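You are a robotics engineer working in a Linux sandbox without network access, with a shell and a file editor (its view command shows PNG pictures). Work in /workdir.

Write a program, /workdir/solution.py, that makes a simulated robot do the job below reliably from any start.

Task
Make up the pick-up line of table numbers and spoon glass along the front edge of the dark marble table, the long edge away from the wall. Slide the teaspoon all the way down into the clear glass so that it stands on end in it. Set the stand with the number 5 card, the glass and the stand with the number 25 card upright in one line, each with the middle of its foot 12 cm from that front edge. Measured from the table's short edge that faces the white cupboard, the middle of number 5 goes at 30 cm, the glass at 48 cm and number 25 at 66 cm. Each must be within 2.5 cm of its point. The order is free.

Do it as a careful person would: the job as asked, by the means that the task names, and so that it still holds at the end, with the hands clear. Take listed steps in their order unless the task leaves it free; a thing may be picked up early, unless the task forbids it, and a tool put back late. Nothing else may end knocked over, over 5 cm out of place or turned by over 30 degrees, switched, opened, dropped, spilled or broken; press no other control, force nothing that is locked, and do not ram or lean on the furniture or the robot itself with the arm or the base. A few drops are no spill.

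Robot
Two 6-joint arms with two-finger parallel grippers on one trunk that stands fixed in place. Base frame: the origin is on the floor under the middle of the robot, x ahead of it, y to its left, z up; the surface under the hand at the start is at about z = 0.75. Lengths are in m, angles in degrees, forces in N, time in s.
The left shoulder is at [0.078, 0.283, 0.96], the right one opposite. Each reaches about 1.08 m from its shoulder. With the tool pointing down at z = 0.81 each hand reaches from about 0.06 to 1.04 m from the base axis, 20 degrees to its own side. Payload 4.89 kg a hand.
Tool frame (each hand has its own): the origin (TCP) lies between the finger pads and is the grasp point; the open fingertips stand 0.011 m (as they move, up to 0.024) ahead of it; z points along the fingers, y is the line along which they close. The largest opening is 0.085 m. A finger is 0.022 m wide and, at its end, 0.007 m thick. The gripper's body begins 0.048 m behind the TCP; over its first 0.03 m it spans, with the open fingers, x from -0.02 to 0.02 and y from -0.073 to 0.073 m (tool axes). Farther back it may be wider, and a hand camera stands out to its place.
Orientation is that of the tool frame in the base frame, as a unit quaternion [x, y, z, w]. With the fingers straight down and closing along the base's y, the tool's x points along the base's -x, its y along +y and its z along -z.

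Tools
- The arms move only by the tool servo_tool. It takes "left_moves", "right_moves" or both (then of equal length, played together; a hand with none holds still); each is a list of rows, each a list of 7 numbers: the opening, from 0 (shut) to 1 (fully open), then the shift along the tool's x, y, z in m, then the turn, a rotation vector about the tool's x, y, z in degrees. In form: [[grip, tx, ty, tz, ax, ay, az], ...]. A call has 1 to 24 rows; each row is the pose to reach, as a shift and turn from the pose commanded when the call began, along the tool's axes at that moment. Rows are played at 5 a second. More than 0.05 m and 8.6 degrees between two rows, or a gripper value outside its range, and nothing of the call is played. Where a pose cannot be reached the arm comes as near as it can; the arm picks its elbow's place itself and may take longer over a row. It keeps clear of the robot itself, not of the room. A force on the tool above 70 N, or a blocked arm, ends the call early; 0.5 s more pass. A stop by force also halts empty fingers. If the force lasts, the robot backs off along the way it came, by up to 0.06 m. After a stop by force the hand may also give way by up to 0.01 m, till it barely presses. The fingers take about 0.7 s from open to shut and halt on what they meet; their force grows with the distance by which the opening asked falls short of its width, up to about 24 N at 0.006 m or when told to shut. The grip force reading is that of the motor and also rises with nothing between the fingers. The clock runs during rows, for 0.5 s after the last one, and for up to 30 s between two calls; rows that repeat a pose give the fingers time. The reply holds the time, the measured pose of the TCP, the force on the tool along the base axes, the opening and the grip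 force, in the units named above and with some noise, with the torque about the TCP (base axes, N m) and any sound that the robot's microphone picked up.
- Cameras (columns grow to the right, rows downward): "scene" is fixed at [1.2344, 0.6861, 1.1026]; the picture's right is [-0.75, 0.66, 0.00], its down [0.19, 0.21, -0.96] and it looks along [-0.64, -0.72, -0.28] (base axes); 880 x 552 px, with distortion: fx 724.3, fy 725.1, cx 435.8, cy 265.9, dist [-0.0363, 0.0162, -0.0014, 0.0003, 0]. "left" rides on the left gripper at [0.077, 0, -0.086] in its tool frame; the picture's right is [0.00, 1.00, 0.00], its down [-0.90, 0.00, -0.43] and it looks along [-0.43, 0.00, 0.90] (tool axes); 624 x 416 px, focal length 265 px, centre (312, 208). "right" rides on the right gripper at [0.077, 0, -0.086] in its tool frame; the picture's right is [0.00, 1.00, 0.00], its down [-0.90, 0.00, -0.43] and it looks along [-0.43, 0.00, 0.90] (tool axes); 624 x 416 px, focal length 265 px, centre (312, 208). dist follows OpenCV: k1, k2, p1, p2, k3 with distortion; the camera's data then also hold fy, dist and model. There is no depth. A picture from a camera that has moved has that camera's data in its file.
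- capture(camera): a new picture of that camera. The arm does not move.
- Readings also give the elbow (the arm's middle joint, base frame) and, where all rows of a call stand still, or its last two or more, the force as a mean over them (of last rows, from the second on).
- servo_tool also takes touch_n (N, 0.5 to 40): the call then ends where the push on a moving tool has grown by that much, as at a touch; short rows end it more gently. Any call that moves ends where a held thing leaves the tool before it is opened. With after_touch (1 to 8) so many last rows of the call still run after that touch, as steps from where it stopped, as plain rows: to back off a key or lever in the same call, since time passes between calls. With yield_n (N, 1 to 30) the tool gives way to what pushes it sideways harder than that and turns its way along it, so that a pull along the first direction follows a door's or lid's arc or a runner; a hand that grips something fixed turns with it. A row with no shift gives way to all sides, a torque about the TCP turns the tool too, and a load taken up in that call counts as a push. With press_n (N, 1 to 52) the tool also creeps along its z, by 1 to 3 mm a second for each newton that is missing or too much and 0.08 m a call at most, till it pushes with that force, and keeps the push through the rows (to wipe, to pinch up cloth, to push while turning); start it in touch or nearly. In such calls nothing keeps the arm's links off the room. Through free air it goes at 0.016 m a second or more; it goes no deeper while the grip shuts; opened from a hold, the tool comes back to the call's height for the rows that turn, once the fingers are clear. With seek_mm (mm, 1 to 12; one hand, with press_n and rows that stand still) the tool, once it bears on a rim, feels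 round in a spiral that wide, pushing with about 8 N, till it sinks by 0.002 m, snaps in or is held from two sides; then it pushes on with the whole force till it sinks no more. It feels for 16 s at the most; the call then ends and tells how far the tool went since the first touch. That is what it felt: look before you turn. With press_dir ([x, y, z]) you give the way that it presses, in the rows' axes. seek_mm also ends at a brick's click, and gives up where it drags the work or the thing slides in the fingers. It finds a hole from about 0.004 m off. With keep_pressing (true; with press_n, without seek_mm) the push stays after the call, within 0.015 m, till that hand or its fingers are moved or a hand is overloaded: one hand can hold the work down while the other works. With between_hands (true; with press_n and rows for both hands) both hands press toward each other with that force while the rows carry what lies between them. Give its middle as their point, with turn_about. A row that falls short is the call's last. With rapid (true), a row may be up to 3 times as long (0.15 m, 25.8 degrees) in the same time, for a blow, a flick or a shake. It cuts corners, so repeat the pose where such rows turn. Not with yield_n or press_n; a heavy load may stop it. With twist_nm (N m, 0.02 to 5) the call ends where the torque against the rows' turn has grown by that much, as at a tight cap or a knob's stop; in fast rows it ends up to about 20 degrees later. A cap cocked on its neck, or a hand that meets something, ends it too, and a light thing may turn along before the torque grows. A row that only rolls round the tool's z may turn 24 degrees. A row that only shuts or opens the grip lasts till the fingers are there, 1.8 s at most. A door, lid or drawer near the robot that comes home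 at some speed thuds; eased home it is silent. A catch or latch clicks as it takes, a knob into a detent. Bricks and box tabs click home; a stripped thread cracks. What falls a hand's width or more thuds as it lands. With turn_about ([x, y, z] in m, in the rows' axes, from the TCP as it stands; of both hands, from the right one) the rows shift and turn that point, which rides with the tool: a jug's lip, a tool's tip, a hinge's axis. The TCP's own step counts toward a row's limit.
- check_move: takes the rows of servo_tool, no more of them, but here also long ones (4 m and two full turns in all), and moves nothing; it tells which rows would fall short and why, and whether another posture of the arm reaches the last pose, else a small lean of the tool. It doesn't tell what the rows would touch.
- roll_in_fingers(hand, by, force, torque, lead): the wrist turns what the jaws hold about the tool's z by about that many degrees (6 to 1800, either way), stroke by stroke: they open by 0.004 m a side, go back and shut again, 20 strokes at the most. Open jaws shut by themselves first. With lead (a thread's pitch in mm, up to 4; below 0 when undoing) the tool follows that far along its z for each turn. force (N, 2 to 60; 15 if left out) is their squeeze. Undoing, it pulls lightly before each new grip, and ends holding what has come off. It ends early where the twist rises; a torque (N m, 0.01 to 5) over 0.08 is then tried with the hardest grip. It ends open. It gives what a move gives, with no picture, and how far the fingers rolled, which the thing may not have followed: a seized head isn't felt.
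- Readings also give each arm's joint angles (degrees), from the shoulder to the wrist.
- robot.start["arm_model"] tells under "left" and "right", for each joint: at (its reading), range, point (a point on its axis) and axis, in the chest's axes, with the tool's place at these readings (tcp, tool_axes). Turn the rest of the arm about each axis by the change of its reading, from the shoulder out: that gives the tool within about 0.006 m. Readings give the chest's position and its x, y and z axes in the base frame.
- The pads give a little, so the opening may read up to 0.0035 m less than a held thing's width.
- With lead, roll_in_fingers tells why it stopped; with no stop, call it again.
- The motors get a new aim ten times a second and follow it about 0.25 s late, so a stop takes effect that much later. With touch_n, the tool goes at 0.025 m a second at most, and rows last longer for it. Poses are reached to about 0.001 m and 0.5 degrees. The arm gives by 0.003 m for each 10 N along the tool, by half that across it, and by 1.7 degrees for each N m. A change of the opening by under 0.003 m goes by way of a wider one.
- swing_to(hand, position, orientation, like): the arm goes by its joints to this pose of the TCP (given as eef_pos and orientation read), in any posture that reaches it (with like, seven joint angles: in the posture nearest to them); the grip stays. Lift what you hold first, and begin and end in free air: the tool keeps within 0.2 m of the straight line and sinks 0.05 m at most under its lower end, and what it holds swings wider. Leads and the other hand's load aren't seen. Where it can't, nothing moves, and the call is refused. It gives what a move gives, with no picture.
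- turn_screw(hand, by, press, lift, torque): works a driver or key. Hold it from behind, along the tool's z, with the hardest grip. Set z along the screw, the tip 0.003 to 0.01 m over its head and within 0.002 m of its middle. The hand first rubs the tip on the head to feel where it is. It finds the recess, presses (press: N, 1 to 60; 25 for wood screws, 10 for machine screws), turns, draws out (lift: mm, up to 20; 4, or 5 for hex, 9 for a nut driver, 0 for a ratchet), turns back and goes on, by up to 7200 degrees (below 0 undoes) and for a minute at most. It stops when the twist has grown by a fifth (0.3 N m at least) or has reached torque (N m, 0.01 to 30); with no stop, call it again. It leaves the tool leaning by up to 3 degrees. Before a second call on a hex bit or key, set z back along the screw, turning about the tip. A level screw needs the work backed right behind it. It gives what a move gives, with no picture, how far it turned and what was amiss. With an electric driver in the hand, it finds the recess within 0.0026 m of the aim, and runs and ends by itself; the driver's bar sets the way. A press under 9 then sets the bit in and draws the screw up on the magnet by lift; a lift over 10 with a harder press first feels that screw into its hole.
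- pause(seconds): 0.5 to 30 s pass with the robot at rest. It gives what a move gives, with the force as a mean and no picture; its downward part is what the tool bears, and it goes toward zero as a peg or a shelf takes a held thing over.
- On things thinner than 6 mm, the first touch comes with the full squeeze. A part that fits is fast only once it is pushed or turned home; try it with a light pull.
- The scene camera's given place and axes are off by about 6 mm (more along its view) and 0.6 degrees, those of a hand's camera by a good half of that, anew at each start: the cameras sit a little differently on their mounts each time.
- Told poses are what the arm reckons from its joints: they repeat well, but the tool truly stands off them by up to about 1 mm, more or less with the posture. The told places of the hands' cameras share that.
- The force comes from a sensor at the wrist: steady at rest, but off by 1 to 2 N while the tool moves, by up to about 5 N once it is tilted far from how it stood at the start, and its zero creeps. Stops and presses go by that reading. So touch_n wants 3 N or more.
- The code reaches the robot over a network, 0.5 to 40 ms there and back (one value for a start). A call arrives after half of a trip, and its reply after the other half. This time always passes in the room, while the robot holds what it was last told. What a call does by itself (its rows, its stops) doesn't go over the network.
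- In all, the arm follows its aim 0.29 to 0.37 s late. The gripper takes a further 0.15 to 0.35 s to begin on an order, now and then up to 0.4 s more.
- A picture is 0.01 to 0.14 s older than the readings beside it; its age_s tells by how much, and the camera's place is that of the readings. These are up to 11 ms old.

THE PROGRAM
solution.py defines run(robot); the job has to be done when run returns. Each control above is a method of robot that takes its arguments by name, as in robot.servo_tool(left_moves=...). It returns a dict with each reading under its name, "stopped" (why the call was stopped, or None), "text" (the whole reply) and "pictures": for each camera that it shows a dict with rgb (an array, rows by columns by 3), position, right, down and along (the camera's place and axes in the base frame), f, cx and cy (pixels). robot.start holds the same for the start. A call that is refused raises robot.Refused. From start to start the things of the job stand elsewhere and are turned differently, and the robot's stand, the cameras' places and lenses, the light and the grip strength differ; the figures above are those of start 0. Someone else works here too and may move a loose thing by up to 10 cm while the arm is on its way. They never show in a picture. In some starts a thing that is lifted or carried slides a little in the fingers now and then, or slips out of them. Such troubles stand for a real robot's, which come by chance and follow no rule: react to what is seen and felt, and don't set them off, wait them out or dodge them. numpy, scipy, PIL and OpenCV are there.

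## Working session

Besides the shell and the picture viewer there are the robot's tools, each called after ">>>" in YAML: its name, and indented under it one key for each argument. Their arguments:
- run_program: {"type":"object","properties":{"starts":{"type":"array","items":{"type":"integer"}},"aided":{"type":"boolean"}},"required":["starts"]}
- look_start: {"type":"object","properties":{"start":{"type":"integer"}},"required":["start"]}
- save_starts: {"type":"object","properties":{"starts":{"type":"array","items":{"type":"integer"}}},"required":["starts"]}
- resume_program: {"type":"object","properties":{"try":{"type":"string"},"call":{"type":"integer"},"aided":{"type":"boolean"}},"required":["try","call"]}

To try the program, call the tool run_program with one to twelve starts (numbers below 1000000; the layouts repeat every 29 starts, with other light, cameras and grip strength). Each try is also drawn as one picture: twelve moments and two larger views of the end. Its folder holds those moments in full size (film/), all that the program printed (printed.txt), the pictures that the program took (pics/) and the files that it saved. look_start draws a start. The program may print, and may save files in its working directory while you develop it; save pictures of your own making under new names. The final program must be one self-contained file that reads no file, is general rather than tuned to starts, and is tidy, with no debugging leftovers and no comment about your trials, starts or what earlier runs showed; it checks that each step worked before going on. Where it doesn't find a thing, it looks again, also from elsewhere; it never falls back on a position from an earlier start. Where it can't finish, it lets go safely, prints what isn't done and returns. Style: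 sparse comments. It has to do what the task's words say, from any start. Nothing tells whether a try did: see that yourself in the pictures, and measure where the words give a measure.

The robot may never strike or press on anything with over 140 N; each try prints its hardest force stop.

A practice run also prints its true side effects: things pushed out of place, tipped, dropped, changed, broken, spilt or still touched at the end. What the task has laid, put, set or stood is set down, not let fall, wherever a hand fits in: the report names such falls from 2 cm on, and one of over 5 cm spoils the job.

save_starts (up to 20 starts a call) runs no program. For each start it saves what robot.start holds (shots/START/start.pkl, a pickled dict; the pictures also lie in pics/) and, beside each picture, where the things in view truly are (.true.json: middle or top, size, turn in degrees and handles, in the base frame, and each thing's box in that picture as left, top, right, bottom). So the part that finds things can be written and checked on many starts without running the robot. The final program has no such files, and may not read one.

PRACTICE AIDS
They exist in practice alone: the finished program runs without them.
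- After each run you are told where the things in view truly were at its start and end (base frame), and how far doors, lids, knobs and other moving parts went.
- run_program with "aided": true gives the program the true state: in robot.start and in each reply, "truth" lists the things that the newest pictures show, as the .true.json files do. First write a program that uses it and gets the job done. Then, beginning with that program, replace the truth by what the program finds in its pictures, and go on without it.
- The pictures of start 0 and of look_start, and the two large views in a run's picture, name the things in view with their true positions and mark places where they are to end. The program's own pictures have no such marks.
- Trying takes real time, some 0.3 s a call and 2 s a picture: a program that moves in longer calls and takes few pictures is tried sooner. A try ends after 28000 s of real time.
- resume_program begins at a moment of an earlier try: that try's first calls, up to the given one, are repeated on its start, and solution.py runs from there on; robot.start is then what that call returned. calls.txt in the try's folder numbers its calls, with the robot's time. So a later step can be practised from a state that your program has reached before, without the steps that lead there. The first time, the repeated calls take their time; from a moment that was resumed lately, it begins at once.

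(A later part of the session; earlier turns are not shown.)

```bash
cd /workdir && cat parts/d_plan.py parts/e_arms.py
```

```text
# ---------------------------------------------------------------- reach and clearance
# A tool pose is (x, y, z, yaw, tilt): the fingers lean by `tilt` from straight down toward `yaw`
# and close along a level line.

UP = np.array([0.0, 0.0, 1.0, 0.0, 0.0])
POSE_SCALE = np.array([1.0, 1.0, 1.0, 0.3, 0.3])
FINGERTIPS = 4


def tool_axes(poses):
    yaw, tilt = poses[..., 3], poses[..., 4]
    c, s, ct, st = np.cos(yaw), np.sin(yaw), np.cos(tilt), np.sin(tilt)
    return np.stack([np.stack([-c * ct, -s * ct, -st], -1), np.stack([-s, c, 0 * c], -1),
                     np.stack([c * st, s * st, -ct], -1)], -1)


def to_tool(pose, points):
    return (points - pose[:3]) @ tool_axes(pose)


def from_tool(poses, points):
    return poses[..., None, :3] + points @ np.swapaxes(tool_axes(poses), -1, -2)


def fingertip_reach(opening):
    return np.interp(opening, [0.0, 0.02, 0.04, 0.06, 0.075, MAX_OPENING], [0.0245, 0.024, 0.0225, 0.019, 0.015, 0.011])


def hand_spheres(opening):
    """Rows of x, y, z and radius in the tool frame, the fingertips first."""
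    y, tip = opening / 2, fingertip_reach(opening)
    pair = [(y + 0.005, tip - 0.008, 0.012), (y + 0.007, tip - 0.025, 0.013), (y + 0.016, tip - 0.045, 0.02),
            (0.04 + y / 3, -0.058, 0.021), (0.053, -0.085, 0.021), (0.02, -0.07, 0.025)]
    rows = [(0.0, side * y, z, r) for y, z, r in pair for side in (-1, 1)]
    rows += [(0, 0, -0.12, 0.042), (0, 0, -0.16, 0.042), (0, 0, -0.2, 0.044), (0, 0, -0.242, 0.052), (0, 0, -0.275, 0.048),
             (0.08, 0, -0.098, 0.023), (0.052, 0, -0.115, 0.012), (-0.041, 0, -0.096, 0.022), (-0.041, 0, -0.114, 0.022)]
    return np.array(rows)


class Linkage:
    """Where an arm's links lie for given tool poses, with the elbow up."""

    def __init__(self, start, hand):
        model = start["arm_model"][hand]
        point, across = np.array(model["point"]), np.array(model["axis"][1])
        in_plane = point - np.outer(point @ across, across)
        centre = point[5] + np.array(model["axis"][5]) * ((point[6] - point[5]) @ model["axis"][5])
        self.base = np.array(start["chest position"]) + point[0]
        self.upper, self.fore = (np.linalg.norm(in_plane[b] - in_plane[a]) for a, b in ((1, 3), (3, 4)))
        self.offset = (centre - point[0]) @ across
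        self.wrist, self.tool = np.linalg.norm(centre - point[5]), np.linalg.norm(centre - model["tcp"])

    def solve(self, poses):
        """Shoulder, elbow (both sides), forearm's end, wrist (two points), and the ease: above 0 in reach."""
        axes = tool_axes(poses)
        centre = poses[:, :3] - self.tool * axes[..., 2]
        away = centre - self.base
        radius = np.hypot(away[:, 0], away[:, 1])
        heading = np.arctan2(away[:, 1], away[:, 0]) - np.arcsin(np.clip(self.offset / radius, -1, 1))
        ahead, across = at_height(unit(heading).T, 0.0), at_height(unit(heading + np.pi / 2).T, 0.0)
        link = np.cross(axes[..., 2], across)
        bend = np.linalg.norm(link, axis=1)
        link /= bend[:, None] + 1e-9
        wrist = centre - self.wrist * link
        out, up = np.sum((wrist - self.base) * ahead, 1), wrist[:, 2] - self.base[2]
        span = np.hypot(out, up)
        rise = np.arctan2(up, out) + np.arccos(np.clip((self.upper ** 2 + span ** 2 - self.fore ** 2) / (2 * self.upper * span), -1, 1))
        elbow = self.base + self.upper * (np.cos(rise)[:, None] * ahead + np.sin(rise)[:, None] * UP[:3])
        roll = np.arctan2(np.sum(link * axes[..., 1], 1), -np.sum(link * axes[..., 0], 1))
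        ease = np.min([(self.upper + self.fore - 0.006 - span) / 0.04, (span - 0.24) / 0.08, (radius - 0.24) / 0.08,
                       (np.radians(168) - np.abs(roll)) / 0.35, (bend - 0.42) / 0.2,
                       (np.pi - np.abs(poses[:, 3] - heading)) / 0.1], 0)
        side = self.offset * across
        return (self.base + side, elbow + side, elbow, wrist - side, wrist, centre), ease

    def spheres(self, poses, opening):
        (_, outer, elbow, end, wrist, centre), ease = self.solve(poses)
        links = [(centre, wrist, 0.5, 0.045), (centre, wrist, 1.0, 0.052), (centre, wrist, 1.3, 0.048),
                 (wrist, end, 0.5, 0.045), (wrist, end, 1.0, 0.052), (wrist, end, 1.25, 0.048),
                 (end, elbow, 0.2, 0.05), (end, elbow, 0.45, 0.05), (end, elbow, 0.7, 0.055), (elbow, outer, 0.5, 0.11)]
        hand = hand_spheres(opening)
        points = np.concatenate([from_tool(poses, hand[:, :3]), np.stack([a + (b - a) * t for a, b, t, _ in links], 1)], 1)
        return points, np.r_[hand[:, 3], [link[3] for link in links]], ease


def prism(xy, low, high, radius=0.0, half=(0.0, 0.0), turn=0.0):
    return xy[0], xy[1], low, high, radius, half[0], half[1], turn


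def prism_distance(points, shape):
    x, y, low, high, radius, half_a, half_b, turn = map(np.float32, shape)
    a, b = points[..., 0] - x, points[..., 1] - y
    if half_a or half_b:
        a, b = a * np.cos(turn) + b * np.sin(turn), b * np.cos(turn) - a * np.sin(turn)
        a, b = np.maximum(np.abs(a) - half_a, 0), np.maximum(np.abs(b) - half_b, 0)
    level, upright = np.sqrt(a * a + b * b) - radius, np.maximum(low - points[..., 2], points[..., 2] - high)
    return np.sqrt(np.maximum(level, 0) ** 2 + np.maximum(upright, 0) ** 2) + np.minimum(np.maximum(level, upright), 0)


class Room:
    """What does not move: the table, the clutter on it, unseen space beyond it and the robot's frame."""

    def __init__(self, table, grid, heights, bases):
        self.table, self.grid = table, grid
        self.top = prism(table.xy(TABLE_DEPTH / 2, TABLE_LENGTH / 2), 0.0, TABLE_Z, 0.01,
                         (TABLE_DEPTH / 2, TABLE_LENGTH / 2), table.angle)
        x = bases[0][0]
        self.shapes = [prism((x, 0.0), 0.0, 0.81, 0.02, (0.09, 0.53)), prism((0.0, 0.0), 0.0, 2.0, 0.06)]
        self.shapes += [prism(base, 0.0, base[2] + 0.07, 0.08) for base in bases]
        self.shapes += [prism(table.xy(u, v), 0.0, 2.0, 0.2, half, table.angle) for u, v, half in (
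            (TABLE_DEPTH + 0.21, 0.6, (0.0, 1.5)), (1.0, -0.38, (0.7, 0.0)), (0.6, TABLE_LENGTH + 0.45, (1.0, 0.0)))]
        solid = np.arange(0.0, 0.45, grid.step) < heights[..., None]
        self.clutter = np.full(solid.shape, 1.0, np.float32)
        if solid.any():
            self.clutter[:] = (ndimage.distance_transform_edt(~solid) - ndimage.distance_transform_edt(solid)) * grid.step

    def distance(self, points):
        cell = np.concatenate([self.grid.cell(points), (points[..., 2:] - TABLE_Z) / self.grid.step], -1)
        cell = np.clip(np.rint(cell).astype(int), 0, np.array(self.clutter.shape) - 1)
        distance = self.clutter[cell[..., 0], cell[..., 1], cell[..., 2]]
        for shape in self.shapes:
            distance = np.minimum(distance, prism_distance(points, shape))
        return distance


class Space:
    """Ease and clearance of one arm, with a given opening and load, among given shapes."""

    def __init__(self, linkage, room, shapes, opening=MAX_OPENING, load=None):
        self.linkage, self.room, self.shapes, self.opening, self.load = linkage, room, shapes, opening, load

    def measure(self, poses):
        flat = poses.reshape(-1, 5)
        points, radii, ease = self.linkage.spheres(flat, self.opening)
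        above = (prism_distance(points[:, FINGERTIPS:], self.room.top) - radii[FINGERTIPS:]).min(1)
        if self.load is not None:
            load = from_tool(flat, self.load[:, :3])
            above = np.minimum(above, 2 * (load[..., 2].min(1) - TABLE_Z - 0.015))
            points, radii = np.concatenate([points, load], 1), np.r_[radii, self.load[:, 3]]
        points = points.astype(np.float32)
        distance = self.room.distance(points)
        for shape in self.shapes:
            distance = np.minimum(distance, prism_distance(points, shape))
        clear = np.minimum((distance - radii).min(1), above + 0.01)
        return ease.reshape(poses.shape[:-1]), clear.reshape(poses.shape[:-1])

    def strain(self, poses, want=0.04):
        """A cost for each pose, and whether it may be used at all."""
        ease, clear = self.measure(poses)
        cost = 0.3 * np.maximum(1 - ease, 0) ** 2 + np.maximum(1 - clear / want, 0) ** 2
        if self.load is not None:
            inward = self.room.table.uv(from_tool(poses, self.load[:, :3]).mean(-2)).min(-1)
            cost += np.clip(1 - inward / 0.07, 0, 2) ** 2
        return cost + 20 * np.maximum(-ease, 0) + 400 * np.maximum(0.006 - clear, 0), (ease > 0) & (clear > 0.002)

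    def route(self, start, end, want=0.05, climb=0.0):
        """Corner poses of a clear way and its cost, or None; `climb` is the cost of height above both ends."""
        floor = min(start[2], end[2])
        ends = self.measure(np.array([start, end]))
        need_ease, need_clear = min(0.0, ends[0].min() - 0.02), min(0.008, ends[1].min() - 0.002)
        line = along_path(np.array([start, end]), 60)
        if self.strain(line, min(want, max(ends[1].min() - 0.002, 0.012)))[0].max() <= max(self.strain(line[[0, -1]], 0.012)[0].max(), 0.1):
            return np.array([start, end]), path_length(line) + self.strain(line, want)[0].mean()

        def costs(corners, count):
            poses = np.array([along_path(c, count) for c in corners])
            strain = self.strain(poses, want)[0]
            height = np.maximum(poses[..., 2] - max(start[2], end[2]), 0)
            return path_length(corners) + strain.mean(1) + 0.3 * strain.max(1) + climb * (height.mean(1) + height.max(1))

        random = np.random.default_rng(0)
        for attempt in range(3):
            shares = np.sort(random.uniform(-0.1, 1.1, (150, 2 + attempt)).clip(0, 1), 1)
            shares[::3, 0], shares[::3, -1] = 0.0, 1.0
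            vias = start + shares[..., None] * (end - start)
            vias += random.normal(size=vias.shape) * random.uniform(0, 1, (150, 1, 1)) * [0.16, 0.16, 0.03, 0.5, 0.0]
            vias[::3, :, 2] = random.uniform(max(start[2], end[2]), 1.14, (50, 1))
            for size in (0.06, 0.04, 0.03, 0.02, 0.012, 0.008, 0.0):
                vias[..., 2] = vias[..., 2].clip(floor, 1.2)
                corners = np.concatenate([np.broadcast_to(start, (len(vias), 1, 5)), vias, np.broadcast_to(end, (len(vias), 1, 5))], 1)
                cost = costs(corners, 40 if size else 110)
                best = np.argsort(cost)[:8]
                changed = np.repeat(vias[best], 8 if size > 0.01 else 1, 0)
                change = random.normal(size=changed.shape) * (random.uniform(size=changed.shape) < 0.5) * size * [1, 1, 0.7, 4, 0]
                vias = np.concatenate([vias[best], changed + change])
            for index in best:
                ease, clear = self.measure(along_path(corners[index], 200))
                if ease.min() >= need_ease and clear.min() >= need_clear:
                    return corners[index], cost[index]
        return None


def path_length(corners):
    return np.linalg.norm(np.diff(corners, axis=-2) * POSE_SCALE, axis=-1).sum(-1)


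def along_path(corners, shares):
    """Poses at given shares of the way (or at so many even steps)."""
    shares = np.linspace(0, 1, shares) if np.isscalar(shares) else shares
    gone = np.r_[0, np.cumsum(np.linalg.norm(np.diff(corners, axis=0) * POSE_SCALE, axis=1) + 1e-9)]
    return np.stack([np.interp(shares * gone[-1], gone, column) for column in corners.T], 1)


# ---------------------------------------------------------------- the arms

class Hitch(Exception):
    """A step did not go as planned."""


class Arm:
    def __init__(self, robot, hand):
        self.robot, self.hand = robot, hand
        self.linkage, self.mount = Linkage(robot.start, hand), np.zeros(6)
        self.opening, self.pose = MAX_OPENING, np.zeros(5)
        self.read(robot.start)

    def read(self, reply):
        self.axes = Rotation.from_quat(reply[self.hand + "_orientation"]).as_matrix()
        yaw = self.pose[3] + wrap(np.arctan2(-self.axes[0, 1], self.axes[1, 1]) - self.pose[3])
        tilt = np.arctan2(self.axes[:2, 2] @ unit(yaw), -self.axes[2, 2])
        self.pose = np.r_[reply[self.hand + "_eef_pos"], yaw, tilt]
        self.width = reply[self.hand + "_opening"]
        self.force = np.array(reply[self.hand + "_ft_force"])  # DEV
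        self.moment = np.array(reply[self.hand + "_moment"])  # DEV
        self.squeeze = reply[self.hand + "_grasp_force"]  # DEV

    def rows(self, poses):
        shifts = (poses[:, :3] - self.pose[:3]) @ self.axes
        turns = Rotation.from_matrix(self.axes.T @ tool_axes(poses)).as_rotvec(degrees=True)
        return np.c_[np.full(len(poses), self.opening / MAX_OPENING), shifts, turns].tolist()

    def grip(self, opening):
        self.opening = opening
        play({self: [[opening / MAX_OPENING] + [0.0] * 6] * 3})

    def holds(self, thing):
        return self.opening == thing.shut and thing.widths[0] < self.width < thing.widths[1]

    def feel(self, pose, step, touch=3.0):
        """Go straight to a pose in steps of a given length; tells whether the way was cut short."""
        way = np.array([self.pose, pose])
        poses = along_path(way, int(np.ceil(path_length(way) / step)) + 1)[1:]
        return any(play({self: self.rows(part)}, touch_n=touch) for part in np.array_split(poses, len(poses) // 24 + 1))

    def look(self):
        picture = self.robot.capture(camera=self.hand)["pictures"][self.hand]
        LOG.view(self, picture)  # DEV
        return View(self.hand, picture, self.mount, self.pose[:3], self.axes, self.opening)

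    def shapes(self, pose):
        points, radii, _ = self.linkage.spheres(pose[None], self.opening)
        hand = from_tool(pose, np.array([[0.0, 0.0, -0.025], [0.025, 0.0, -0.095]]))
        spheres = [(point, r) for point, r in zip(points[0], radii) if r > 0.043] + [(point, 0.075) for point in hand]
        return [prism(point, point[2] - r, point[2] + r, r) for point, r in spheres]


def play(rows, **options):
    """Play each arm's rows in one call; gives the reason if it was stopped."""
    robot = next(iter(rows)).robot
    try:
        reply = robot.servo_tool(**{arm.hand + "_moves": rows[arm] for arm in rows}, **options)
    except robot.Refused as refusal:
        raise Hitch(f"a move was refused: {refusal}") from refusal
    for arm in rows:
        arm.read(reply)
        LOG.call(arm, reply, options)  # DEV
    return reply["stopped"]


def drive(ways, step=0.04):
    """Move arms through their corner poses together, starting and ending gently."""
    ways = {arm: np.vstack([arm.pose, way]) for arm, way in ways.items()}
    steps = max(path_length(way) for way in ways.values()) / step
    calls = int(steps // 21) + 1
    count = int(np.ceil(steps / calls)) + 2
    pace = np.minimum(np.minimum(np.arange(count) + 1, count - np.arange(count)), 3)
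    shares = np.r_[np.cumsum(pace) / pace.sum(), 1.0]
    for call in range(calls):
        poses = {arm: along_path(way, (call + shares) / calls) for arm, way in ways.items()}
        stopped = play({arm: arm.rows(poses[arm]) for arm in ways})
        if stopped:
            raise Hitch(str(stopped))
        if any(path_length(np.array([arm.pose, poses[arm][-1]])) > 0.015 for arm in ways):
            raise Hitch("the arm fell short of its aim")
```

```bash
cd /workdir && cat parts/f_things.py parts/g_scene.py
```

```text
# ---------------------------------------------------------------- the things
# A grasp style lists the stations of the hand's approach, each as (distance short of the thing, height, tilt).
# The hand looks at the thing from each station and shuts at the last.

YAWS = np.radians(np.arange(-190.0, 191.0, 10.0))


class Thing:
    opening, shut, touch = MAX_OPENING, 0.0, 3.0
    sights = ((0.0, 0.27, -5), (0.07, 0.27, 8), (0.15, 0.27, 20))

    def __init__(self, xy, turn=0.0):
        self.xy, self.turn = np.array(xy), turn
        self.misses = []

    def grip_point(self):
        return self.xy

    def yaws(self):
        return YAWS

    def awkwardness(self, style, yaws):
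        return 0.0

    def mistrust(self, yaws):
        """A cost for approaches that have failed with the thing standing where it does."""
        return sum(0.8 * np.exp(-(yaws - yaw) ** 2 / 0.3) for xy, yaw in self.misses if np.linalg.norm(xy - self.xy) < 0.008)

    def stations(self, style, yaws):
        """The tool poses of an approach, for one yaw or for each of several."""
        back, z, tilt = np.array(style).T
        yaws = np.asarray(yaws)[..., None]
        x, y = self.grip_point()
        return np.stack(np.broadcast_arrays(x - back * np.cos(yaws), y - back * np.sin(yaws), TABLE_Z + z, yaws, np.radians(tilt)), -1)

    def moved(self, xy, by):
        """The same thing with its grip point at another place, and turned by an angle."""
        other = copy.copy(self)
        other.xy, other.turn = xy + turned(self.xy - self.grip_point(), by), self.turn + by
        return other

    def load(self, grasp):
        spheres = self.spheres()
        return np.c_[to_tool(grasp, spheres[:, :3]), spheres[:, 3]]

    def shapes(self):
        return self.gripped_shapes() + self.loose_shapes()

    def loose_shapes(self):
        return []


class Stand(Thing):
    kind, radius, widths, least_score = "stand", FOOT_R, (0.0005, 0.009), 0.33
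    styles = [((0.14, 0.25, 10), (0.13, 0.15, 5 + tilt / 2), (0.08, z + 0.03, tilt), (0.004, z, tilt))
              for tilt, z in ((45, 0.055), (55, 0.064), (65, 0.077))]
    sights = ((0.16, 0.25, 32), (0.22, 0.26, 40), (0.29, 0.27, 43))

    def gripped_shapes(self):
        return [prism(self.xy, TABLE_Z, TABLE_Z + 0.012, FOOT_R), prism(self.xy, TABLE_Z, CARD_LOW, 0.003)]

    def loose_shapes(self):
        return [prism(self.xy, CARD_LOW - 0.004, CARD_TOP, 0.002, (CARD_HALF, 0.0), self.turn)]

    def spheres(self):
        return np.array([[*self.xy, TABLE_Z + z, r] for z, r in ((0.005, 0.037), (0.06, 0.01), (0.09, 0.01), (0.12, 0.015), (0.175, 0.046))])


class Glass(Thing):
    """A spoon that stands in it leans toward `turn`."""
    kind, radius, widths, least_score = "glass", 0.04, (0.07, 0.083), 0.3
    shut, has_spoon = 0.066, False
    styles = [((0.0, 0.25, min(tilt, 20)), (0.0, 0.15, tilt), (0.0, 0.118, tilt), (0.0, 0.073, tilt)) for tilt in (0, 12, 24, 35)]

    def awkwardness(self, style, yaws):
        return style[-1][2] / 100 + self.has_spoon * 2 * np.abs(np.sin(yaws - self.turn))

    def gripped_shapes(self):
        return [prism(self.xy, TABLE_Z, RIM_Z, self.radius)]

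    def handle(self):
        rise = np.array([0.012, 0.026, 0.04] if self.has_spoon else [])
        return at_height(self.xy + np.outer(RIM_R + 0.65 * rise, unit(self.turn)), RIM_Z + rise)

    def loose_shapes(self):
        return [prism(point, point[2] - 0.008, point[2] + 0.006, 0.008) for point in self.handle()]

    def spheres(self):
        return np.array([[*self.xy, TABLE_Z + z, 0.045] for z in (0.02, 0.072)] + [[*point, 0.012] for point in self.handle()])


class Spoon(Thing):
    kind, radius, widths, least_score = "spoon", SPOON_HALF, (0.001, 0.015), 0.33
    opening, touch = 0.024, 6.0
    styles = [((0.0, 0.25, tilt), (0.0, 0.14, tilt), (0.0, 0.07, tilt), (0.0, 0.025, tilt)) for tilt in (-12, -4, 4)]

    def grip_point(self):
        return self.xy - 0.028 * unit(self.turn)

    def yaws(self):
        yaws = wrap(self.turn) + np.add.outer(np.pi * np.arange(-2, 3), np.radians([-8, 0, 8])).ravel()
        return yaws[np.abs(yaws) < YAWS[-1] + 0.5]

    def awkwardness(self, style, yaws):
        return abs(style[-1][2] - 4 * np.sign(np.cos(yaws - self.turn))) / 16 + 4 * np.abs(np.sin(yaws - self.turn))

    def tip(self, grasp):
        """The bowl's tip in tool axes, once the fingers have squared the spoon."""
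        return to_tool(grasp, at_height(self.xy + SPOON_HALF * unit(self.turn), SPOON_Z)) * [1, 0, 1]

    def gripped_shapes(self):
        return [prism(self.xy, TABLE_Z, TABLE_Z + 0.014, 0.013, (SPOON_HALF - 0.012, 0.0), self.turn)]

    def spheres(self):
        return np.array([[*(self.xy + s * unit(self.turn)), SPOON_Z, r] for s, r in ((-0.06, 0.012), (0.0, 0.012), (0.03, 0.014), (0.055, 0.016))])


# ---------------------------------------------------------------- planning

LIFT = 0.035
SPOON_LEANS = np.radians([18.0, 24.0])


def rest_pose(arm):
    return np.array([0.48, 0.54 * SIDE[arm.hand], 1.13, 0.0, 0.0])


def dip_stations(tip, glass, yaws, tilt):
    """Poses with a spoon's tip high over the glass, by its rim, over its mouth and on its floor; then the hand's way out."""
    places = (0.02, RIM_Z + 0.04), (0.035, RIM_Z + 0.015), (0.006, RIM_Z + 0.015), (0.006, GLASS_FLOOR), (0.006, GLASS_FLOOR)
    poses = Thing(glass.xy).stations([(back, z - TABLE_Z, np.degrees(tilt)) for back, z in places], yaws)
    axes = tool_axes(poses)
    poses[..., :3] -= axes @ tip
    poses[..., -1, :3] += 0.02 * UP[:3] - 0.07 * axes[..., -1, :, 2]
    return poses


class Scene:
    """Where everything stands, and the ways of moving it."""

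    def __init__(self, arms, table, room, things):
        self.arms, self.table, self.room, self.things = arms, table, room, things

    def goal(self, name):
        return self.table.xy(LINE_DEPTH, LINE_PLACES[name])

    def other(self, arm):
        return self.arms[1 - self.arms.index(arm)]

    def space(self, arm, other_pose, skip=None, extra=(), opening=MAX_OPENING, load=None):
        shapes = [shape for thing in self.things.values() if thing is not skip for shape in thing.shapes()]
        return Space(arm.linkage, self.room, shapes + list(extra) + self.other(arm).shapes(other_pose), opening, load)

    def blockers(self, thing, xy):
        """The names of the things that leave no room for this one at a place."""
        column = at_height(np.tile(xy, (3, 1)), TABLE_Z + np.array([0.005, 0.1, 0.17]))
        return [name for name, other in self.things.items() if other is not thing
                and min(prism_distance(column, shape).min() for shape in other.shapes()) < thing.radius + 0.022]

    def grasps(self, arm, thing):
        """Cost, style and yaw of each usable approach."""
        rest = rest_pose(self.other(arm))
        wide, narrow = (self.space(arm, rest, thing, thing.loose_shapes(), opening) for opening in (MAX_OPENING, thing.opening))
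        yaws = thing.yaws()
        for style in thing.styles:
            poses = thing.stations(style, yaws)
            cost, usable = wide.strain(np.concatenate([poses[:, :-1], (poses[:, :-2] + poses[:, 1:-1]) / 2], 1))
            last_cost, last_usable = narrow.strain(poses[:, -1:] + np.linspace(0, 0.7, 3)[:, None] * (poses[:, -2:-1] - poses[:, -1:]))
            cost = 0.3 * cost.sum(1) + last_cost.max(1) + thing.awkwardness(style, yaws) + thing.mistrust(yaws) + 0.03 * np.abs(yaws)
            for index in np.flatnonzero(usable.all(1) & last_usable.all(1)):
                yield cost[index], style, yaws[index]

    def carry_route(self, arm, thing, grasp, start, end):
        space = self.space(arm, rest_pose(self.other(arm)), thing, opening=thing.widths[1], load=thing.load(grasp))
        return space.route(start, end, climb=3.0)

    def best_plan(self, thing, options):
        """Of (cost, arm, style, yaw, end of the carry) options, the cheapest one with its route counted."""
        plans, tried = [], []
        for cost, arm, style, yaw, end in sorted(options, key=lambda option: option[0]):
            if len(tried) >= 10 or (plans and (len(plans) >= 3 or cost + 0.7 > min(plan[0] for plan in plans))):
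                break
            if any(arm is a and abs(yaw - y) < 0.3 and abs(end[3] - e) < 0.3 for a, y, e in tried):
                continue
            tried.append((arm, yaw, end[3]))
            grasp = thing.stations(style, yaw)[-1]
            route = self.carry_route(arm, thing, grasp, grasp + LIFT * UP, end)
            if route is not None:
                plans.append((cost + route[1], arm, style, yaw, end))
        return min(plans, key=lambda plan: plan[0]) if plans else None

    def plan_move(self, thing, goal):
        options = []
        for arm in self.arms:
            space = self.space(arm, rest_pose(self.other(arm)), thing)
            puts = {style: thing.moved(goal, 0.0).stations(style, YAWS)[:, -2:] for style in thing.styles}
            strains = {style: space.strain(puts[style]) for style in puts}
            for cost, style, yaw in self.grasps(arm, thing):
                put_cost, usable = strains[style]
                total = cost + put_cost.sum(1) + 0.12 * np.abs(YAWS - yaw)
                if thing.kind == "spoon":
                    total += 1 + np.cos(thing.turn + YAWS - yaw)
                index = np.where(usable.all(1), total, np.inf).argmin()
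                if usable[index].all():
                    options.append((total[index], arm, style, yaw, puts[style][index, -1] + LIFT * UP))
        return self.best_plan(thing, options)

    def dips(self, arm, tip, tilt, yaws):
        """Costs (infinite where unusable) and stations for lowering a held spoon into the glass."""
        glass = self.things["glass"]
        poses = dip_stations(tip, glass, yaws, tilt)
        space = self.space(arm, rest_pose(self.other(arm)), self.things["spoon"], opening=Spoon.opening)
        space.shapes = [shape for shape in space.shapes if shape not in glass.shapes()]
        cost, usable = space.strain(poses)
        return np.where(usable.all(1), 0.6 * cost.sum(1), np.inf), poses

    def plan_dip(self, spoon):
        options = []
        for arm in self.arms:
            for cost, style, yaw in self.grasps(arm, spoon):
                # With the bowl on the camera's side, tilting the hand up turns the bowl down.
                if np.cos(yaw - spoon.turn) < 0:
                    grasp = spoon.stations(style, yaw)[-1]
                    for rank, lean in enumerate(SPOON_LEANS):
                        total, poses = self.dips(arm, spoon.tip(grasp), grasp[4] + np.pi / 2 - lean, YAWS)
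                        total = total + cost + 0.12 * np.abs(YAWS - yaw) + 0.25 * rank
                        if np.isfinite(total.min()):
                            options.append((total.min(), arm, style, yaw, poses[total.argmin(), 0]))
        return self.best_plan(spoon, options)

    def spare_places(self, thing):
        """Free places off the line where a thing can wait, the nearest first."""
        u, v = np.meshgrid(np.arange(0.1, 0.37, 0.04), np.arange(0.1, 1.05, 0.04))
        places = self.table.xy(u.ravel(), v.ravel())
        others = [self.goal(name) for name in LINE_PLACES] + [other.xy for other in self.things.values() if other is not thing]
        room = np.minimum(np.linalg.norm(places[:, None] - others, axis=-1).min(1) - 0.04,
                          self.room.distance(at_height(places, TABLE_Z + 0.01))) - thing.radius
        cost = np.linalg.norm(places - thing.xy, axis=1) + 6 * np.maximum(0.09 - room, 0) + np.maximum(places[:, 0] - 0.75, 0)
        return places[np.argsort(cost)[:9:3]]

    def viewpoints(self, arm, thing, dislike):
        """Usable poses that look at a thing, as (cost, pose); `dislike` prices the yaw."""
        xy, styles = thing.xy, thing.sights
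        poses = Thing(xy).stations(styles, YAWS).reshape(-1, 5)
        space = self.space(arm, rest_pose(self.other(arm)))
        cost, usable = space.strain(poses, 0.07)
        eyes = from_tool(poses, CAMERA_AT[None])
        sight = eyes + np.linspace(0, 0.8, 17)[:, None] * (at_height(xy, TABLE_Z + 0.05) - eyes)
        hidden = np.min([prism_distance(sight, shape) for shape in space.shapes if np.hypot(*(shape[:2] - xy)) > 0.06]
                        + [self.room.distance(sight)], (0, 2))
        cost = cost + np.clip(1 - hidden / 0.04, 0, 1) + dislike(poses[:, 3]) + 0.3 * np.linalg.norm((poses - arm.pose) * POSE_SCALE, axis=1)
        cost += 0.15 * np.tile(np.arange(len(styles)), len(YAWS))
        return [(cost[index], poses[index]) for index in np.flatnonzero(usable)]


def take_stock(arms, table, views):
    """The scene as the views show it; the stands are called a and b till their cards are read."""
    grid = table.grid(0.0015, 0.04)
    found = {kind: search(views, table, kind.kind, grid, 12) for kind in (Stand, Glass, Spoon)}
    LOG.say("stock", [[round(m[0], 2) for m in f[:3]] for f in found.values()])  # DEV
    things = {}
    for name, kind, rank in (("glass", Glass, 0), ("spoon", Spoon, 0), ("a", Stand, 0), ("b", Stand, 1)):
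        if len(found[kind]) <= rank or found[kind][rank][0] < kind.least_score:
            raise Hitch(f"no {kind.kind} was found")
        _, xy, turn = found[kind][rank]
        things[name] = kind(xy, find_card(views, xy)[0] if kind is Stand else turn)
    grid = table.grid(0.005)
    heights = clutter_heights(views, table, grid, [(thing.xy, thing.radius + 0.02) for thing in things.values()])
    return Scene(arms, table, Room(table, grid, heights, [arm.linkage.base for arm in arms]), things)
```

```bash
cd /workdir && cat parts/h_job.py; cat build.py devlog.py dev.py
```

```text
# ---------------------------------------------------------------- the job

# Rows of (u, v, yaw, tilt) for the right hand and for the left.
SWEEP = (((0.11, 0.13, 0, -8), (0.11, 0.70, 0, -8)), ((0.11, 0.42, 0, -8), (0.11, 1.0, 0, -8)),
         ((0.27, 0.46, -50, 0), (0.27, 1.0, -60, 0)), ((0.31, 0.36, 10, 10), (0.31, 0.84, -10, 10)),
         ((0.27, 0.13, 60, 0), (0.27, 0.66, 50, 0)))
SWEEP_SHIFTS = np.array([[0.0, 0.0], [0.05, 0.06], [-0.03, -0.06]])
TOLERANCE = 0.013
ROUNDS = 24


def unlike(old_yaws):
    return lambda yaws: sum(2 * np.exp(-wrap(yaws - old) ** 2 / 0.5) for old in old_yaws)


class Job:
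    def __init__(self, robot):
        self.arms = [Arm(robot, hand) for hand in HANDS]
        self.scene, self.missing, self.parked = None, set(), []

    # ---- the first look around

    def look_with_both(self, poses):
        ways = {}
        for arm, pose in zip(self.arms, poses):
            easy = np.r_[0.6, arm.linkage.base[1], pose[2:]]
            nearer = pose + np.linspace(0, 1, 40)[:, None] * (easy - pose)
            ways[arm] = nearer[np.argmax(arm.linkage.solve(nearer)[1] > 0.3)]
        drive(ways)
        return [arm.look() for arm in self.arms]

    def sweep(self, table, shift):
        return [view for pair in SWEEP for view in self.look_with_both(
            [np.r_[table.xy(u, v) + shift, 1.07, np.radians([yaw, tilt])] for u, v, yaw, tilt in pair])]

    def survey(self, shift):
        drive({arm: np.r_[arm.pose[:2], 1.1, arm.pose[3:]] for arm in self.arms})
        views = self.look_with_both([np.r_[shift + (0.56, y), 1.12, 0.0, np.radians(-15)] for y in (-0.35, 0.25)])
        table = find_table(views)
        if table is None:
            raise Hitch("the table was not found")
        views += self.sweep(table, shift)
        if not calibrate(views, table, {arm.hand: arm.mount for arm in self.arms}):
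            raise Hitch("the marble showed too little")
        table = refine_table(views, table)
        if table is None:
            raise Hitch("the table's edges were not found")
        self.scene = take_stock(self.arms, table, views)
        things = self.scene.things
        inks = {name: self.read_card(things[name], views) for name in ("a", "b")}
        for name, number in zip(sorted(inks, key=inks.get), ("5", "25")):
            things[number] = things.pop(name)
        LOG.scene(self)  # DEV

    def read_card(self, stand, views):
        yaws = []
        for _ in range(5):
            turn, shift, score = find_card(views, stand.xy)
            inks = []
            for view in views:
                sight = view.told_at - at_height(stand.xy, CARD_TOP - CARD_HALF)
                if abs(sight[:2] @ unit(turn + np.pi / 2)) > 0.4 * np.linalg.norm(sight) and np.linalg.norm(sight) < 0.5:
                    inks.append(ink_shape(view, stand.xy + shift, turn))
            inks = [ink for ink in inks if ink is not None]
            LOG.say("card", score, inks)  # DEV
            if inks and score > CARD_SCORE:
                return np.median(inks)
            views = [self.find(stand, lambda y: 3 * np.abs(np.cos(y - stand.turn)) + unlike(yaws)(y))]
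            yaws.append(views[0].yaw)
        raise Hitch("a card could not be read")

    # ---- keeping track

    def look_at(self, thing, dislike):
        """Bring the handier arm to a viewpoint and take a picture."""
        options = [(cost, pose, arm) for arm in self.arms for cost, pose in self.scene.viewpoints(arm, thing, dislike)]
        if not options:
            raise Hitch(f"there is no viewpoint for the {thing.kind}")
        _, pose, arm = min(options, key=lambda option: option[0])
        self.rest(self.scene.other(arm))
        self.travel(arm, pose)
        return arm.look()

    def shows(self, thing, view, within=0.008):
        """Whether a picture has the thing where it should be; a steep view also refines that place."""
        score, xy, turn = judge([view], self.scene.table, thing.kind, thing.xy, thing.turn)
        LOG.found(thing, "shows", [(score, xy, turn)])  # DEV
        steep = view.told_at[2] - TABLE_Z > 0.7 * np.linalg.norm(view.told_at[:2] - xy) and view.told_at[2] > RIM_Z + 0.08
        if score < thing.least_score or np.linalg.norm(xy - thing.xy) > (within if steep else 0.011):
            return False
        if steep:
            thing.xy, thing.turn = xy, turn
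        return True

    def spot(self, thing, views, grid):
        """Take the best match in a part of the table as the thing's place, if there is a fair one."""
        allowed = self.scene.room.distance(at_height(grid.xy, TABLE_Z + 0.01)) > -0.01
        for other in self.scene.things.values():
            if other is not thing and "spoon" not in (thing.kind, other.kind):
                allowed &= np.linalg.norm(grid.xy - other.xy, axis=-1) > 0.06
        found = search(views, self.scene.table, thing.kind, grid, 10, allowed)
        LOG.found(thing, "spot", found)  # DEV
        if not found or found[0][0] < thing.least_score:
            return False
        thing.xy = found[0][1]
        if thing.kind == "spoon":
            thing.turn = found[0][2]
        return True

    def find(self, thing, dislike=lambda yaws: 0.0):
        """Look for a thing, from ever other sides, till a picture shows it where it is thought to be."""
        origin, yaws, shifts = thing.xy, [], iter(SWEEP_SHIFTS)
        for attempt in range(7):
            view = self.look_at(thing, lambda y: dislike(y) + unlike(yaws[-2:])(y))
            yaws.append(view.yaw)
            if self.shows(thing, view):
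                if thing.kind == "stand":
                    turn, _, score = find_card([view], thing.xy)
                    LOG.card(thing, turn, score)  # DEV
                    thing.turn = turn if score > CARD_SCORE else thing.turn
                return view
            if attempt in (2, 5):
                self.rest_both()
                spotted = self.spot(thing, self.sweep(self.scene.table, next(shifts)), self.scene.table.grid(0.0015, 0.04))
            else:
                spotted = self.spot(thing, [view], Grid.around(origin, 0.25, 0.0015))
            if not spotted:
                thing.xy = origin
        raise Hitch(f"the {thing.kind} was not found")

    def look_into_glass(self):
        """Find the glass and see from two sides whether the spoon stands in it."""
        glass, yaws, turns = self.scene.things["glass"], [], []
        for attempt in range(4):
            view = self.find(glass, unlike(yaws))
            yaws.append(view.yaw)
            score, turn = find_leaning_spoon(view, glass.xy)
            LOG.say("leaning", round(score, 2), round(np.degrees(turn)))  # DEV
            if score > 0.28 and any(abs(wrap(turn - old)) < 0.25 for old in turns):
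                glass.has_spoon, glass.turn = True, turn
                self.scene.things.pop("spoon", None)
                return
            if score > 0.28:
                turns.append(turn)
            elif not turns and attempt >= 2 * glass.has_spoon:
                break
        glass.has_spoon = False
        self.scene.things.setdefault("spoon", Spoon(glass.xy))

    def review(self):
        """Look at everything anew."""
        self.missing = set()
        for name in ("glass", "spoon", "5", "25"):
            try:
                if name == "glass":
                    self.look_into_glass()
                elif name in self.scene.things:
                    self.find(self.scene.things[name])
            except Hitch as hitch:
                print("While looking:", hitch)
                self.missing.add(name)

    # ---- handling

    def travel(self, arm, pose):
        route = self.scene.space(arm, self.scene.other(arm).pose).route(arm.pose, pose)
        if route is None:
            raise Hitch("there is no clear way for the hand")
        arm.opening = MAX_OPENING
        drive({arm: route[0][1:]})

    def rest(self, arm):
        if path_length(np.array([arm.pose, rest_pose(arm)])) > 0.01:
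            self.travel(arm, rest_pose(arm))

    def rest_both(self):
        for arm in sorted(self.arms, key=lambda arm: -path_length(np.array([arm.pose, rest_pose(arm)]))):
            self.rest(arm)

    def withdraw(self, arm, stations):
        """Back off straight to the first station, then climb by those of the others that are clear."""
        drive({arm: stations[0]}, 0.015)
        space = self.scene.space(arm, self.scene.other(arm).pose)
        for station in stations[1:]:
            if station[2] > arm.pose[2] and space.strain(station[None])[1][0]:
                self.travel(arm, station)

    def pick(self, arm, thing, style, yaw):
        """Approach a thing, looking from each station, and grip it; gives the pose of the grasp."""
        self.rest(self.scene.other(arm))
        self.travel(arm, thing.stations(style, yaw)[0])
        passed = []
        try:
            for index in range(len(style) - 1):
                if index:
                    drive({arm: thing.stations(style, yaw)[index]}, 0.03)
                passed.insert(0, arm.pose)
                turn = thing.turn
                if not self.shows(thing, arm.look(), 0.008 if index < len(style) - 2 else 0.004):
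                    raise Hitch(f"the {thing.kind} is not where it was")
                yaw += thing.turn - turn
            self.close_in(arm, thing, *thing.stations(style, yaw)[-2:])
        except Hitch:
            thing.misses.append((thing.xy, yaw))
            if arm.opening == thing.shut:
                arm.grip(thing.opening)
            self.withdraw(arm, passed)
            raise
        return arm.pose

    def close_in(self, arm, thing, before, grasp):
        arm.opening = thing.opening
        drive({arm: before})
        if thing.kind == "spoon":
            if arm.feel(grasp + 0.006 * UP, 0.004) or not arm.feel(grasp - 0.006 * UP, 0.001):
                raise Hitch("the fingers did not meet the table by the spoon")
        elif arm.feel(grasp, 0.005 if thing.kind == "stand" else 0.003):
            raise Hitch(f"the fingers met something on their way to the {thing.kind}")
        arm.grip(thing.shut)
        if not arm.holds(thing):
            raise Hitch(f"the fingers missed the {thing.kind}")

    def carry(self, arm, thing, grasp, end):
        route = self.scene.carry_route(arm, thing, grasp, arm.pose, end)
        if route is None:
            raise Hitch(f"there is no clear way for the {thing.kind}")
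        drive({arm: route[0][1:]}, 0.018)
        arm.look()  # DEV
        if not arm.holds(thing):
            raise Hitch(f"the {thing.kind} slipped out")

    def set_down(self, arm, thing, style, grasp):
        """Lower the thing, if it is still held, till it stands; let go and withdraw."""
        low = np.r_[arm.pose[:2], grasp[2], arm.pose[3:]]
        if arm.holds(thing) and not arm.feel(low + 0.012 * UP, 0.004, thing.touch):
            arm.feel(low - 0.008 * UP, 0.0015, thing.touch)
        if arm.holds(thing):
            arm.grip(thing.opening)
        place = thing.moved(arm.pose[:2] + style[-1][0] * unit(arm.pose[3]), arm.pose[3] - grasp[3])
        thing.xy, thing.turn = place.xy, place.turn
        stations = thing.stations(style, arm.pose[3])
        self.withdraw(arm, [arm.pose + stations[-2] - stations[-1], *stations[-3::-1]])

    def put_back(self, arm, thing, style, grasp):
        try:
            if arm.holds(thing):
                self.carry(arm, thing, grasp, grasp + (0.1 if thing.kind == "spoon" else LIFT) * UP)
        finally:
            self.set_down(arm, thing, style, grasp)

    def move(self, thing, plan):
        _, arm, style, yaw, end = plan
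        grasp = self.pick(arm, thing, style, yaw)
        try:
            drive({arm: grasp + LIFT * UP}, 0.012)
            self.carry(arm, thing, grasp, end)
        except Hitch:
            self.put_back(arm, thing, style, grasp)
            raise
        self.set_down(arm, thing, style, grasp)
        self.find(thing)

    def check_spoon(self, arm, spoon, grasp):
        """The held spoon's tip in tool axes, and how far it has swung since it was gripped."""
        score, tip, droop = find_held_spoon(arm.look(), spoon.tip(grasp), -grasp[4])
        LOG.say("held", round(score, 2), np.round(tip, 4), "swing", round(np.degrees(droop + grasp[4]), 1))  # DEV
        if not arm.holds(spoon) or score < 0.17:
            raise Hitch("the spoon does not sit right in the fingers")
        return tip, max(droop + grasp[4], 0.0)

    def lower_spoon(self, arm, spoon, grasp):
        """Slide the spoon down into the glass till it meets the floor; gives the hand's way out."""
        glass = self.scene.things["glass"]
        tip, swing = self.check_spoon(arm, spoon, grasp)
        costs, poses = self.scene.dips(arm, tip, arm.pose[4] - swing, arm.pose[3:4])
        if not np.isfinite(costs[0]):
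            raise Hitch("the spoon cannot be lowered as it is held")
        over, by_rim, at_mouth, down, away = poses[0]
        drive({arm: over}, 0.012)
        try:
            if arm.feel(by_rim, 0.005) or not self.shows(glass, arm.look()):
                raise Hitch("the glass is not where it was")
            if not (arm.feel(at_mouth, 0.005) or arm.feel(down + 0.012 * UP, 0.004)):
                arm.feel(down - 0.008 * UP, 0.001)
            if not arm.holds(spoon) or arm.pose[2] > down[2] + 0.013 or not self.shows(glass, arm.look()):
                raise Hitch("the spoon did not go down into the glass")
        except Hitch:
            drive({arm: np.r_[arm.pose[:2], over[2:]]}, 0.012)
            raise
        return away + arm.pose - down

    def dip(self, spoon, plan):
        _, arm, style, yaw, end = plan
        grasp = self.pick(arm, spoon, style, yaw)
        try:
            drive({arm: grasp + LIFT * UP}, 0.012)
            self.check_spoon(arm, spoon, grasp)
            self.carry(arm, spoon, grasp, end)
            away = self.lower_spoon(arm, spoon, grasp)
        except Hitch:
            self.put_back(arm, spoon, style, grasp)
            raise
        arm.grip(spoon.opening)
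        glass = self.scene.things["glass"]
        glass.has_spoon, glass.turn = True, arm.pose[3]
        del self.scene.things["spoon"]
        self.withdraw(arm, [away, away + 0.1 * UP])
        self.look_into_glass()
        if not glass.has_spoon:
            raise Hitch("the spoon does not stand in the glass")

    # ---- deciding

    def misplaced(self):
        things = self.scene.things
        return [name for name in ("glass", "5", "25") if np.linalg.norm(things[name].xy - self.scene.goal(name)) > TOLERANCE]

    def steps(self):
        """What could be done next, the most useful first, as (name, goal, whether it is only to make room)."""
        scene = self.scene
        todo = [name for name in self.misplaced() if name not in self.missing]
        dip = ["spoon"] if "spoon" in scene.things and not self.missing & {"spoon", "glass"} else []
        blockers = {name: scene.blockers(scene.things[name], scene.goal(name)) for name in todo}
        free = [name for name in todo if not blockers[name]]
        for name in free + dip if "glass" in free else dip + free:
            yield name, None if name == "spoon" else scene.goal(name), False
        stuck = free + dip
        crowd = [name for name, thing in scene.things.items() for other in stuck
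                 if name != other and np.linalg.norm(thing.xy - scene.things[other].xy) < 0.2]
        for name in dict.fromkeys(sum(blockers.values(), []) + dip + crowd):
            if name not in self.missing and self.parked.count(name) < 2:
                yield from ((name, place, True) for place in scene.spare_places(scene.things[name]))

    def step(self):
        """Do the next thing; tells whether there was one."""
        for name, goal, parking in self.steps():
            thing = self.scene.things[name]
            plan = self.scene.plan_dip(thing) if goal is None else self.scene.plan_move(thing, goal)
            LOG.plan(thing, goal, plan)  # DEV
            if plan is not None:
                (self.dip if goal is None else self.move)(thing, plan)
                self.parked += [name] * parking
                return True
        return False

    def work(self):
        """Do the job; gives what is left undone."""
        for shift in SWEEP_SHIFTS:
            try:
                self.survey(shift)
                break
            except Hitch as hitch:
                print("Looking again:", hitch)
        else:
            return ["everything, as the table and its things were not all found"]
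        doubtful = False
        for _ in range(ROUNDS):
            try:
                if doubtful:
                    self.review()
                acted = self.step()
                if doubtful and not acted:
                    break
                doubtful = not acted
            except Hitch as hitch:
                print("Looking again:", hitch)
                LOG.say("HITCH", hitch)  # DEV
                doubtful = True
        undone = [f"{name} is not seen at its place" for name in LINE_PLACES if name in self.missing or name in self.misplaced()]
        if "spoon" in self.scene.things:
            undone.append("the spoon is not in the glass")
        try:
            self.rest_both()
        except Hitch as hitch:
            undone.append(f"the hands are not at rest ({hitch})")
        return undone


def run(robot):
    LOG.begin(robot)  # DEV
    undone = Job(robot).work()
    LOG.end()  # DEV
    print("Not done: " + "; ".join(undone) if undone else "Done.")
import glob,sys
src=''.join(open(f).read() for f in sorted(glob.glob('/workdir/parts/*.py')))
if 'final' in sys.argv:
    src=''.join(l for l in src.splitlines(True) if not l.rstrip().endswith('# DEV'))
else:
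    src+=open('/workdir/devlog.py').read()
open('/workdir/solution.py','w').write(src)
compile(src,'solution.py','exec'); print(len(src.splitlines()),'lines')


class Log:
    def begin(s, robot):
        import time
        s.views, s.start, s.truth, s.robot, s.n, s.lines = [], robot.start, {}, robot, 0, []
        s.t0 = time.time(); s.extra = {}
        s.note(robot.start)
        real = robot.capture
        outer = s
        class R:
            pass
        def capture(**k):
            r = real(**k); outer.note(r); outer.last_truth = r.get('truth'); return r
        try: robot.capture = capture
        except Exception as e: print('nopatch', e)
        s.last_truth = None
    def note(s, r):
        for t in r.get('truth') or []:
            s.truth.setdefault(t['name'], []).append(t)
    def say(s, *a):
        s.lines.append(' '.join(str(x) for x in a))
    def call(s, arm, r, options):
        s.n += 1
        p = arm.pose
        s.say(f"  t{r['clock']:.1f} {arm.hand[0]} {p[0]:.4f} {p[1]:.4f} {p[2]:.4f} y{np.degrees(p[3]):.1f} t{np.degrees(p[4]):.1f} w{arm.width:.4f} g{arm.squeeze} F{arm.force.tolist()} M{arm.moment.tolist()}", options or '', r['stopped'] or '', '|' + r['text'][-150:] if r['stopped'] or 'reach' in r['text'] or 'sound' in r['text'].lower() else '')
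        s.extra['reply'] = r
    def view(s, arm, picture):
        p = dict(picture); p.update(hand=arm.hand, tcp=arm.pose[:3].copy(), quat=Rotation.from_matrix(arm.axes).as_quat(), opening=arm.opening, width=arm.width, truth=s.last_truth, pose=arm.pose.copy(), mount=arm.mount.copy())
        p['rgb'] = cv2.imencode('.png', np.asarray(p['rgb'], np.uint8))[1]
        s.views.append(p); s.say(f' view {len(s.views) - 1} {arm.hand}')
        s.track(arm)
    def track(s, arm):
        seen = s.extra.setdefault('seen', [])
        for t in s.last_truth or []:
            if t['name'] not in ('table number', 'tumbler', 'teaspoon'): continue
            c = np.array(t['centre']); same = [e for e in seen if e[0] == t['name']]
            e = min(same, key=lambda e: np.linalg.norm(e[1] - c)) if same else None
            if e is None or (t['name'] == 'table number' and len(same) < 2 and np.linalg.norm(e[1] - c) > 0.2):
                seen.append([t['name'], c]); continue
            if np.linalg.norm(e[1] - c) > 0.003:
                s.say(f"TRUTH {t['name']} {e[1].tolist()} -> {c.tolist()} yaw {t['yaw']} tilt {t.get('tilt')} tcp-dist {np.linalg.norm(c - arm.pose[:3]):.2f} w{arm.width:.3f}")
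                e[1] = c
    def true(s, thing):
        name = dict(stand='table number', glass='tumbler', spoon='teaspoon')[thing.kind]
        c = [t for t in s.last_truth or [] if t['name'] == name]
        return min(c, key=lambda t: np.linalg.norm(np.array(t['centre'][:2]) - thing.xy)) if c else None
    def found(s, thing, reach, found):
        t = s.true(thing)
        out = ''
        for sc, xy, turn in found[:2]:
            out += f' [{sc:.2f} off {1e3 * np.linalg.norm(xy - thing.xy):.1f}'
            if t: out += f" err {np.round(1e3 * (xy - t['centre'][:2]), 1)}" + (f" {np.degrees(wrap(turn - np.radians(t['yaw']))):.1f}deg" if thing.kind == 'spoon' else '')
            out += ']'
        s.say(' found', thing.kind, reach, out)
    def card(s, thing, turn, score):
        t = s.true(thing)
        s.say(f' cardturn s{score:.2f} new {np.degrees(turn):.0f} old {np.degrees(thing.turn) % 180:.0f} true', t and t['yaw'] % 180)
    def scene(s, job):
        sc = job.scene
        s.extra['table'] = (sc.table.corner, sc.table.angle); s.extra['mounts'] = {a.hand: a.mount.copy() for a in job.arms}
        s.say('table', sc.table.corner, np.degrees(sc.table.angle), {k: (np.round(t.xy, 3).tolist(), round(np.degrees(t.turn))) for k, t in sc.things.items()})
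    def plan(s, thing, goal, plan):
        import time
        s.say(f'PLAN {thing.kind} {np.round(thing.xy, 3)} -> {None if goal is None else np.round(goal, 3)}', plan and f'cost {plan[0]:.2f} {plan[1].hand} tilt {plan[2][-1][2]} yaw {np.degrees(plan[3]):.0f} -> {np.degrees(plan[4][3:]).round()}', f'real {time.time() - s.t0:.0f}')
    def end(s):
        s.say('real', round(__import__('time').time() - s.t0))
        import pickle
        pickle.dump(dict(views=s.views, start={k: v for k, v in s.start.items() if k != 'pictures'}, extra={k: v for k, v in s.extra.items() if k != 'reply'}), open('data.pkl', 'wb'))
        open('log.txt', 'w').write('\n'.join(s.lines) + '\n')


LOG = Log()
_run = run
def run(robot):
    try:
        _run(robot)
    except BaseException:
        import traceback
        LOG.say('CRASH', traceback.format_exc()); LOG.end(); raise
import pickle,glob,numpy as np,cv2,json,time,sys
for f in sorted(glob.glob('/workdir/parts/*.py')): exec(compile(open(f).read(),f,'exec'))
def load(run):
    d=pickle.load(open(run+'/data.pkl','rb'))
    th={}
    for src in [d['start']['truth']]+[v['truth'] for v in d['views']]:
        for t in src:
            c=t.get('centre',t.get('top'))
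            n=t['name']
            if n=='table number': n+='R' if c[1]<0 else 'L'
            th[n]=t
    d['truth']=th
    d['mounts']={h:np.zeros(6) for h in HANDS}
    d['V']=[View(v['hand'],v,d['mounts'][v['hand']],np.array(v['tcp']),Rotation.from_quat(v['quat']).as_matrix(),v.get('opening',0.085)) for v in d['views']]
    return d
key=lambda s:int(s.split('start')[1])
RUNS4=sorted(glob.glob('/workdir/runs/004_*'),key=key)
RUNS5=sorted(glob.glob('/workdir/runs/005_*'),key=key)
def prep(run):
    import os
    d=load(run)
    c=run.replace('/runs/','/cache/')+'.pkl'
    if os.path.exists(c):
        m,co,an=pickle.load(open(c,'rb'))
        for h in HANDS: d['mounts'][h][:]=m[h]
        d['table']=Table(co,an)
    else:
        t=find_table(d['V'][:2]); calibrate(d['V'],t,d['mounts']); t=refine_table(d['V'],t); d['table']=t
        os.makedirs('/workdir/cache',exist_ok=True); pickle.dump((d['mounts'],t.corner,t.angle),open(c,'wb'))
    return d
np.set_printoptions(precision=1,suppress=True,linewidth=200)
def loadrun(run):
    d=pickle.load(open(f'/workdir/runs/{run}/data.pkl','rb'))
    for v in d['views']: v['rgb']=cv2.imdecode(v['rgb'],1)
    d['mounts']=d['extra'].get('mounts',{h:np.zeros(6) for h in HANDS}); d['table']=Table(*d['extra'].get('table',((0.55,-0.478),0)))
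    d['V']=[View(v['hand'],v,d['mounts'][v['hand']],np.array(v['tcp']),Rotation.from_quat(v['quat']).as_matrix(),v['opening']) for v in d['views']]
    return d
def sheet(ims,cols,name='m1.png',scale=1):
    ims=[cv2.resize(np.ascontiguousarray(i),None,fx=scale,fy=scale,interpolation=cv2.INTER_CUBIC) if scale!=1 else i for i in ims]
    while len(ims)%cols: ims.append(np.zeros_like(ims[0]))
    cv2.imwrite('/workdir/'+name,np.vstack([np.hstack(ims[i:i+cols]) for i in range(0,len(ims),cols)])[...,::-1])
exec(open('/workdir/devlog.py').read())
```

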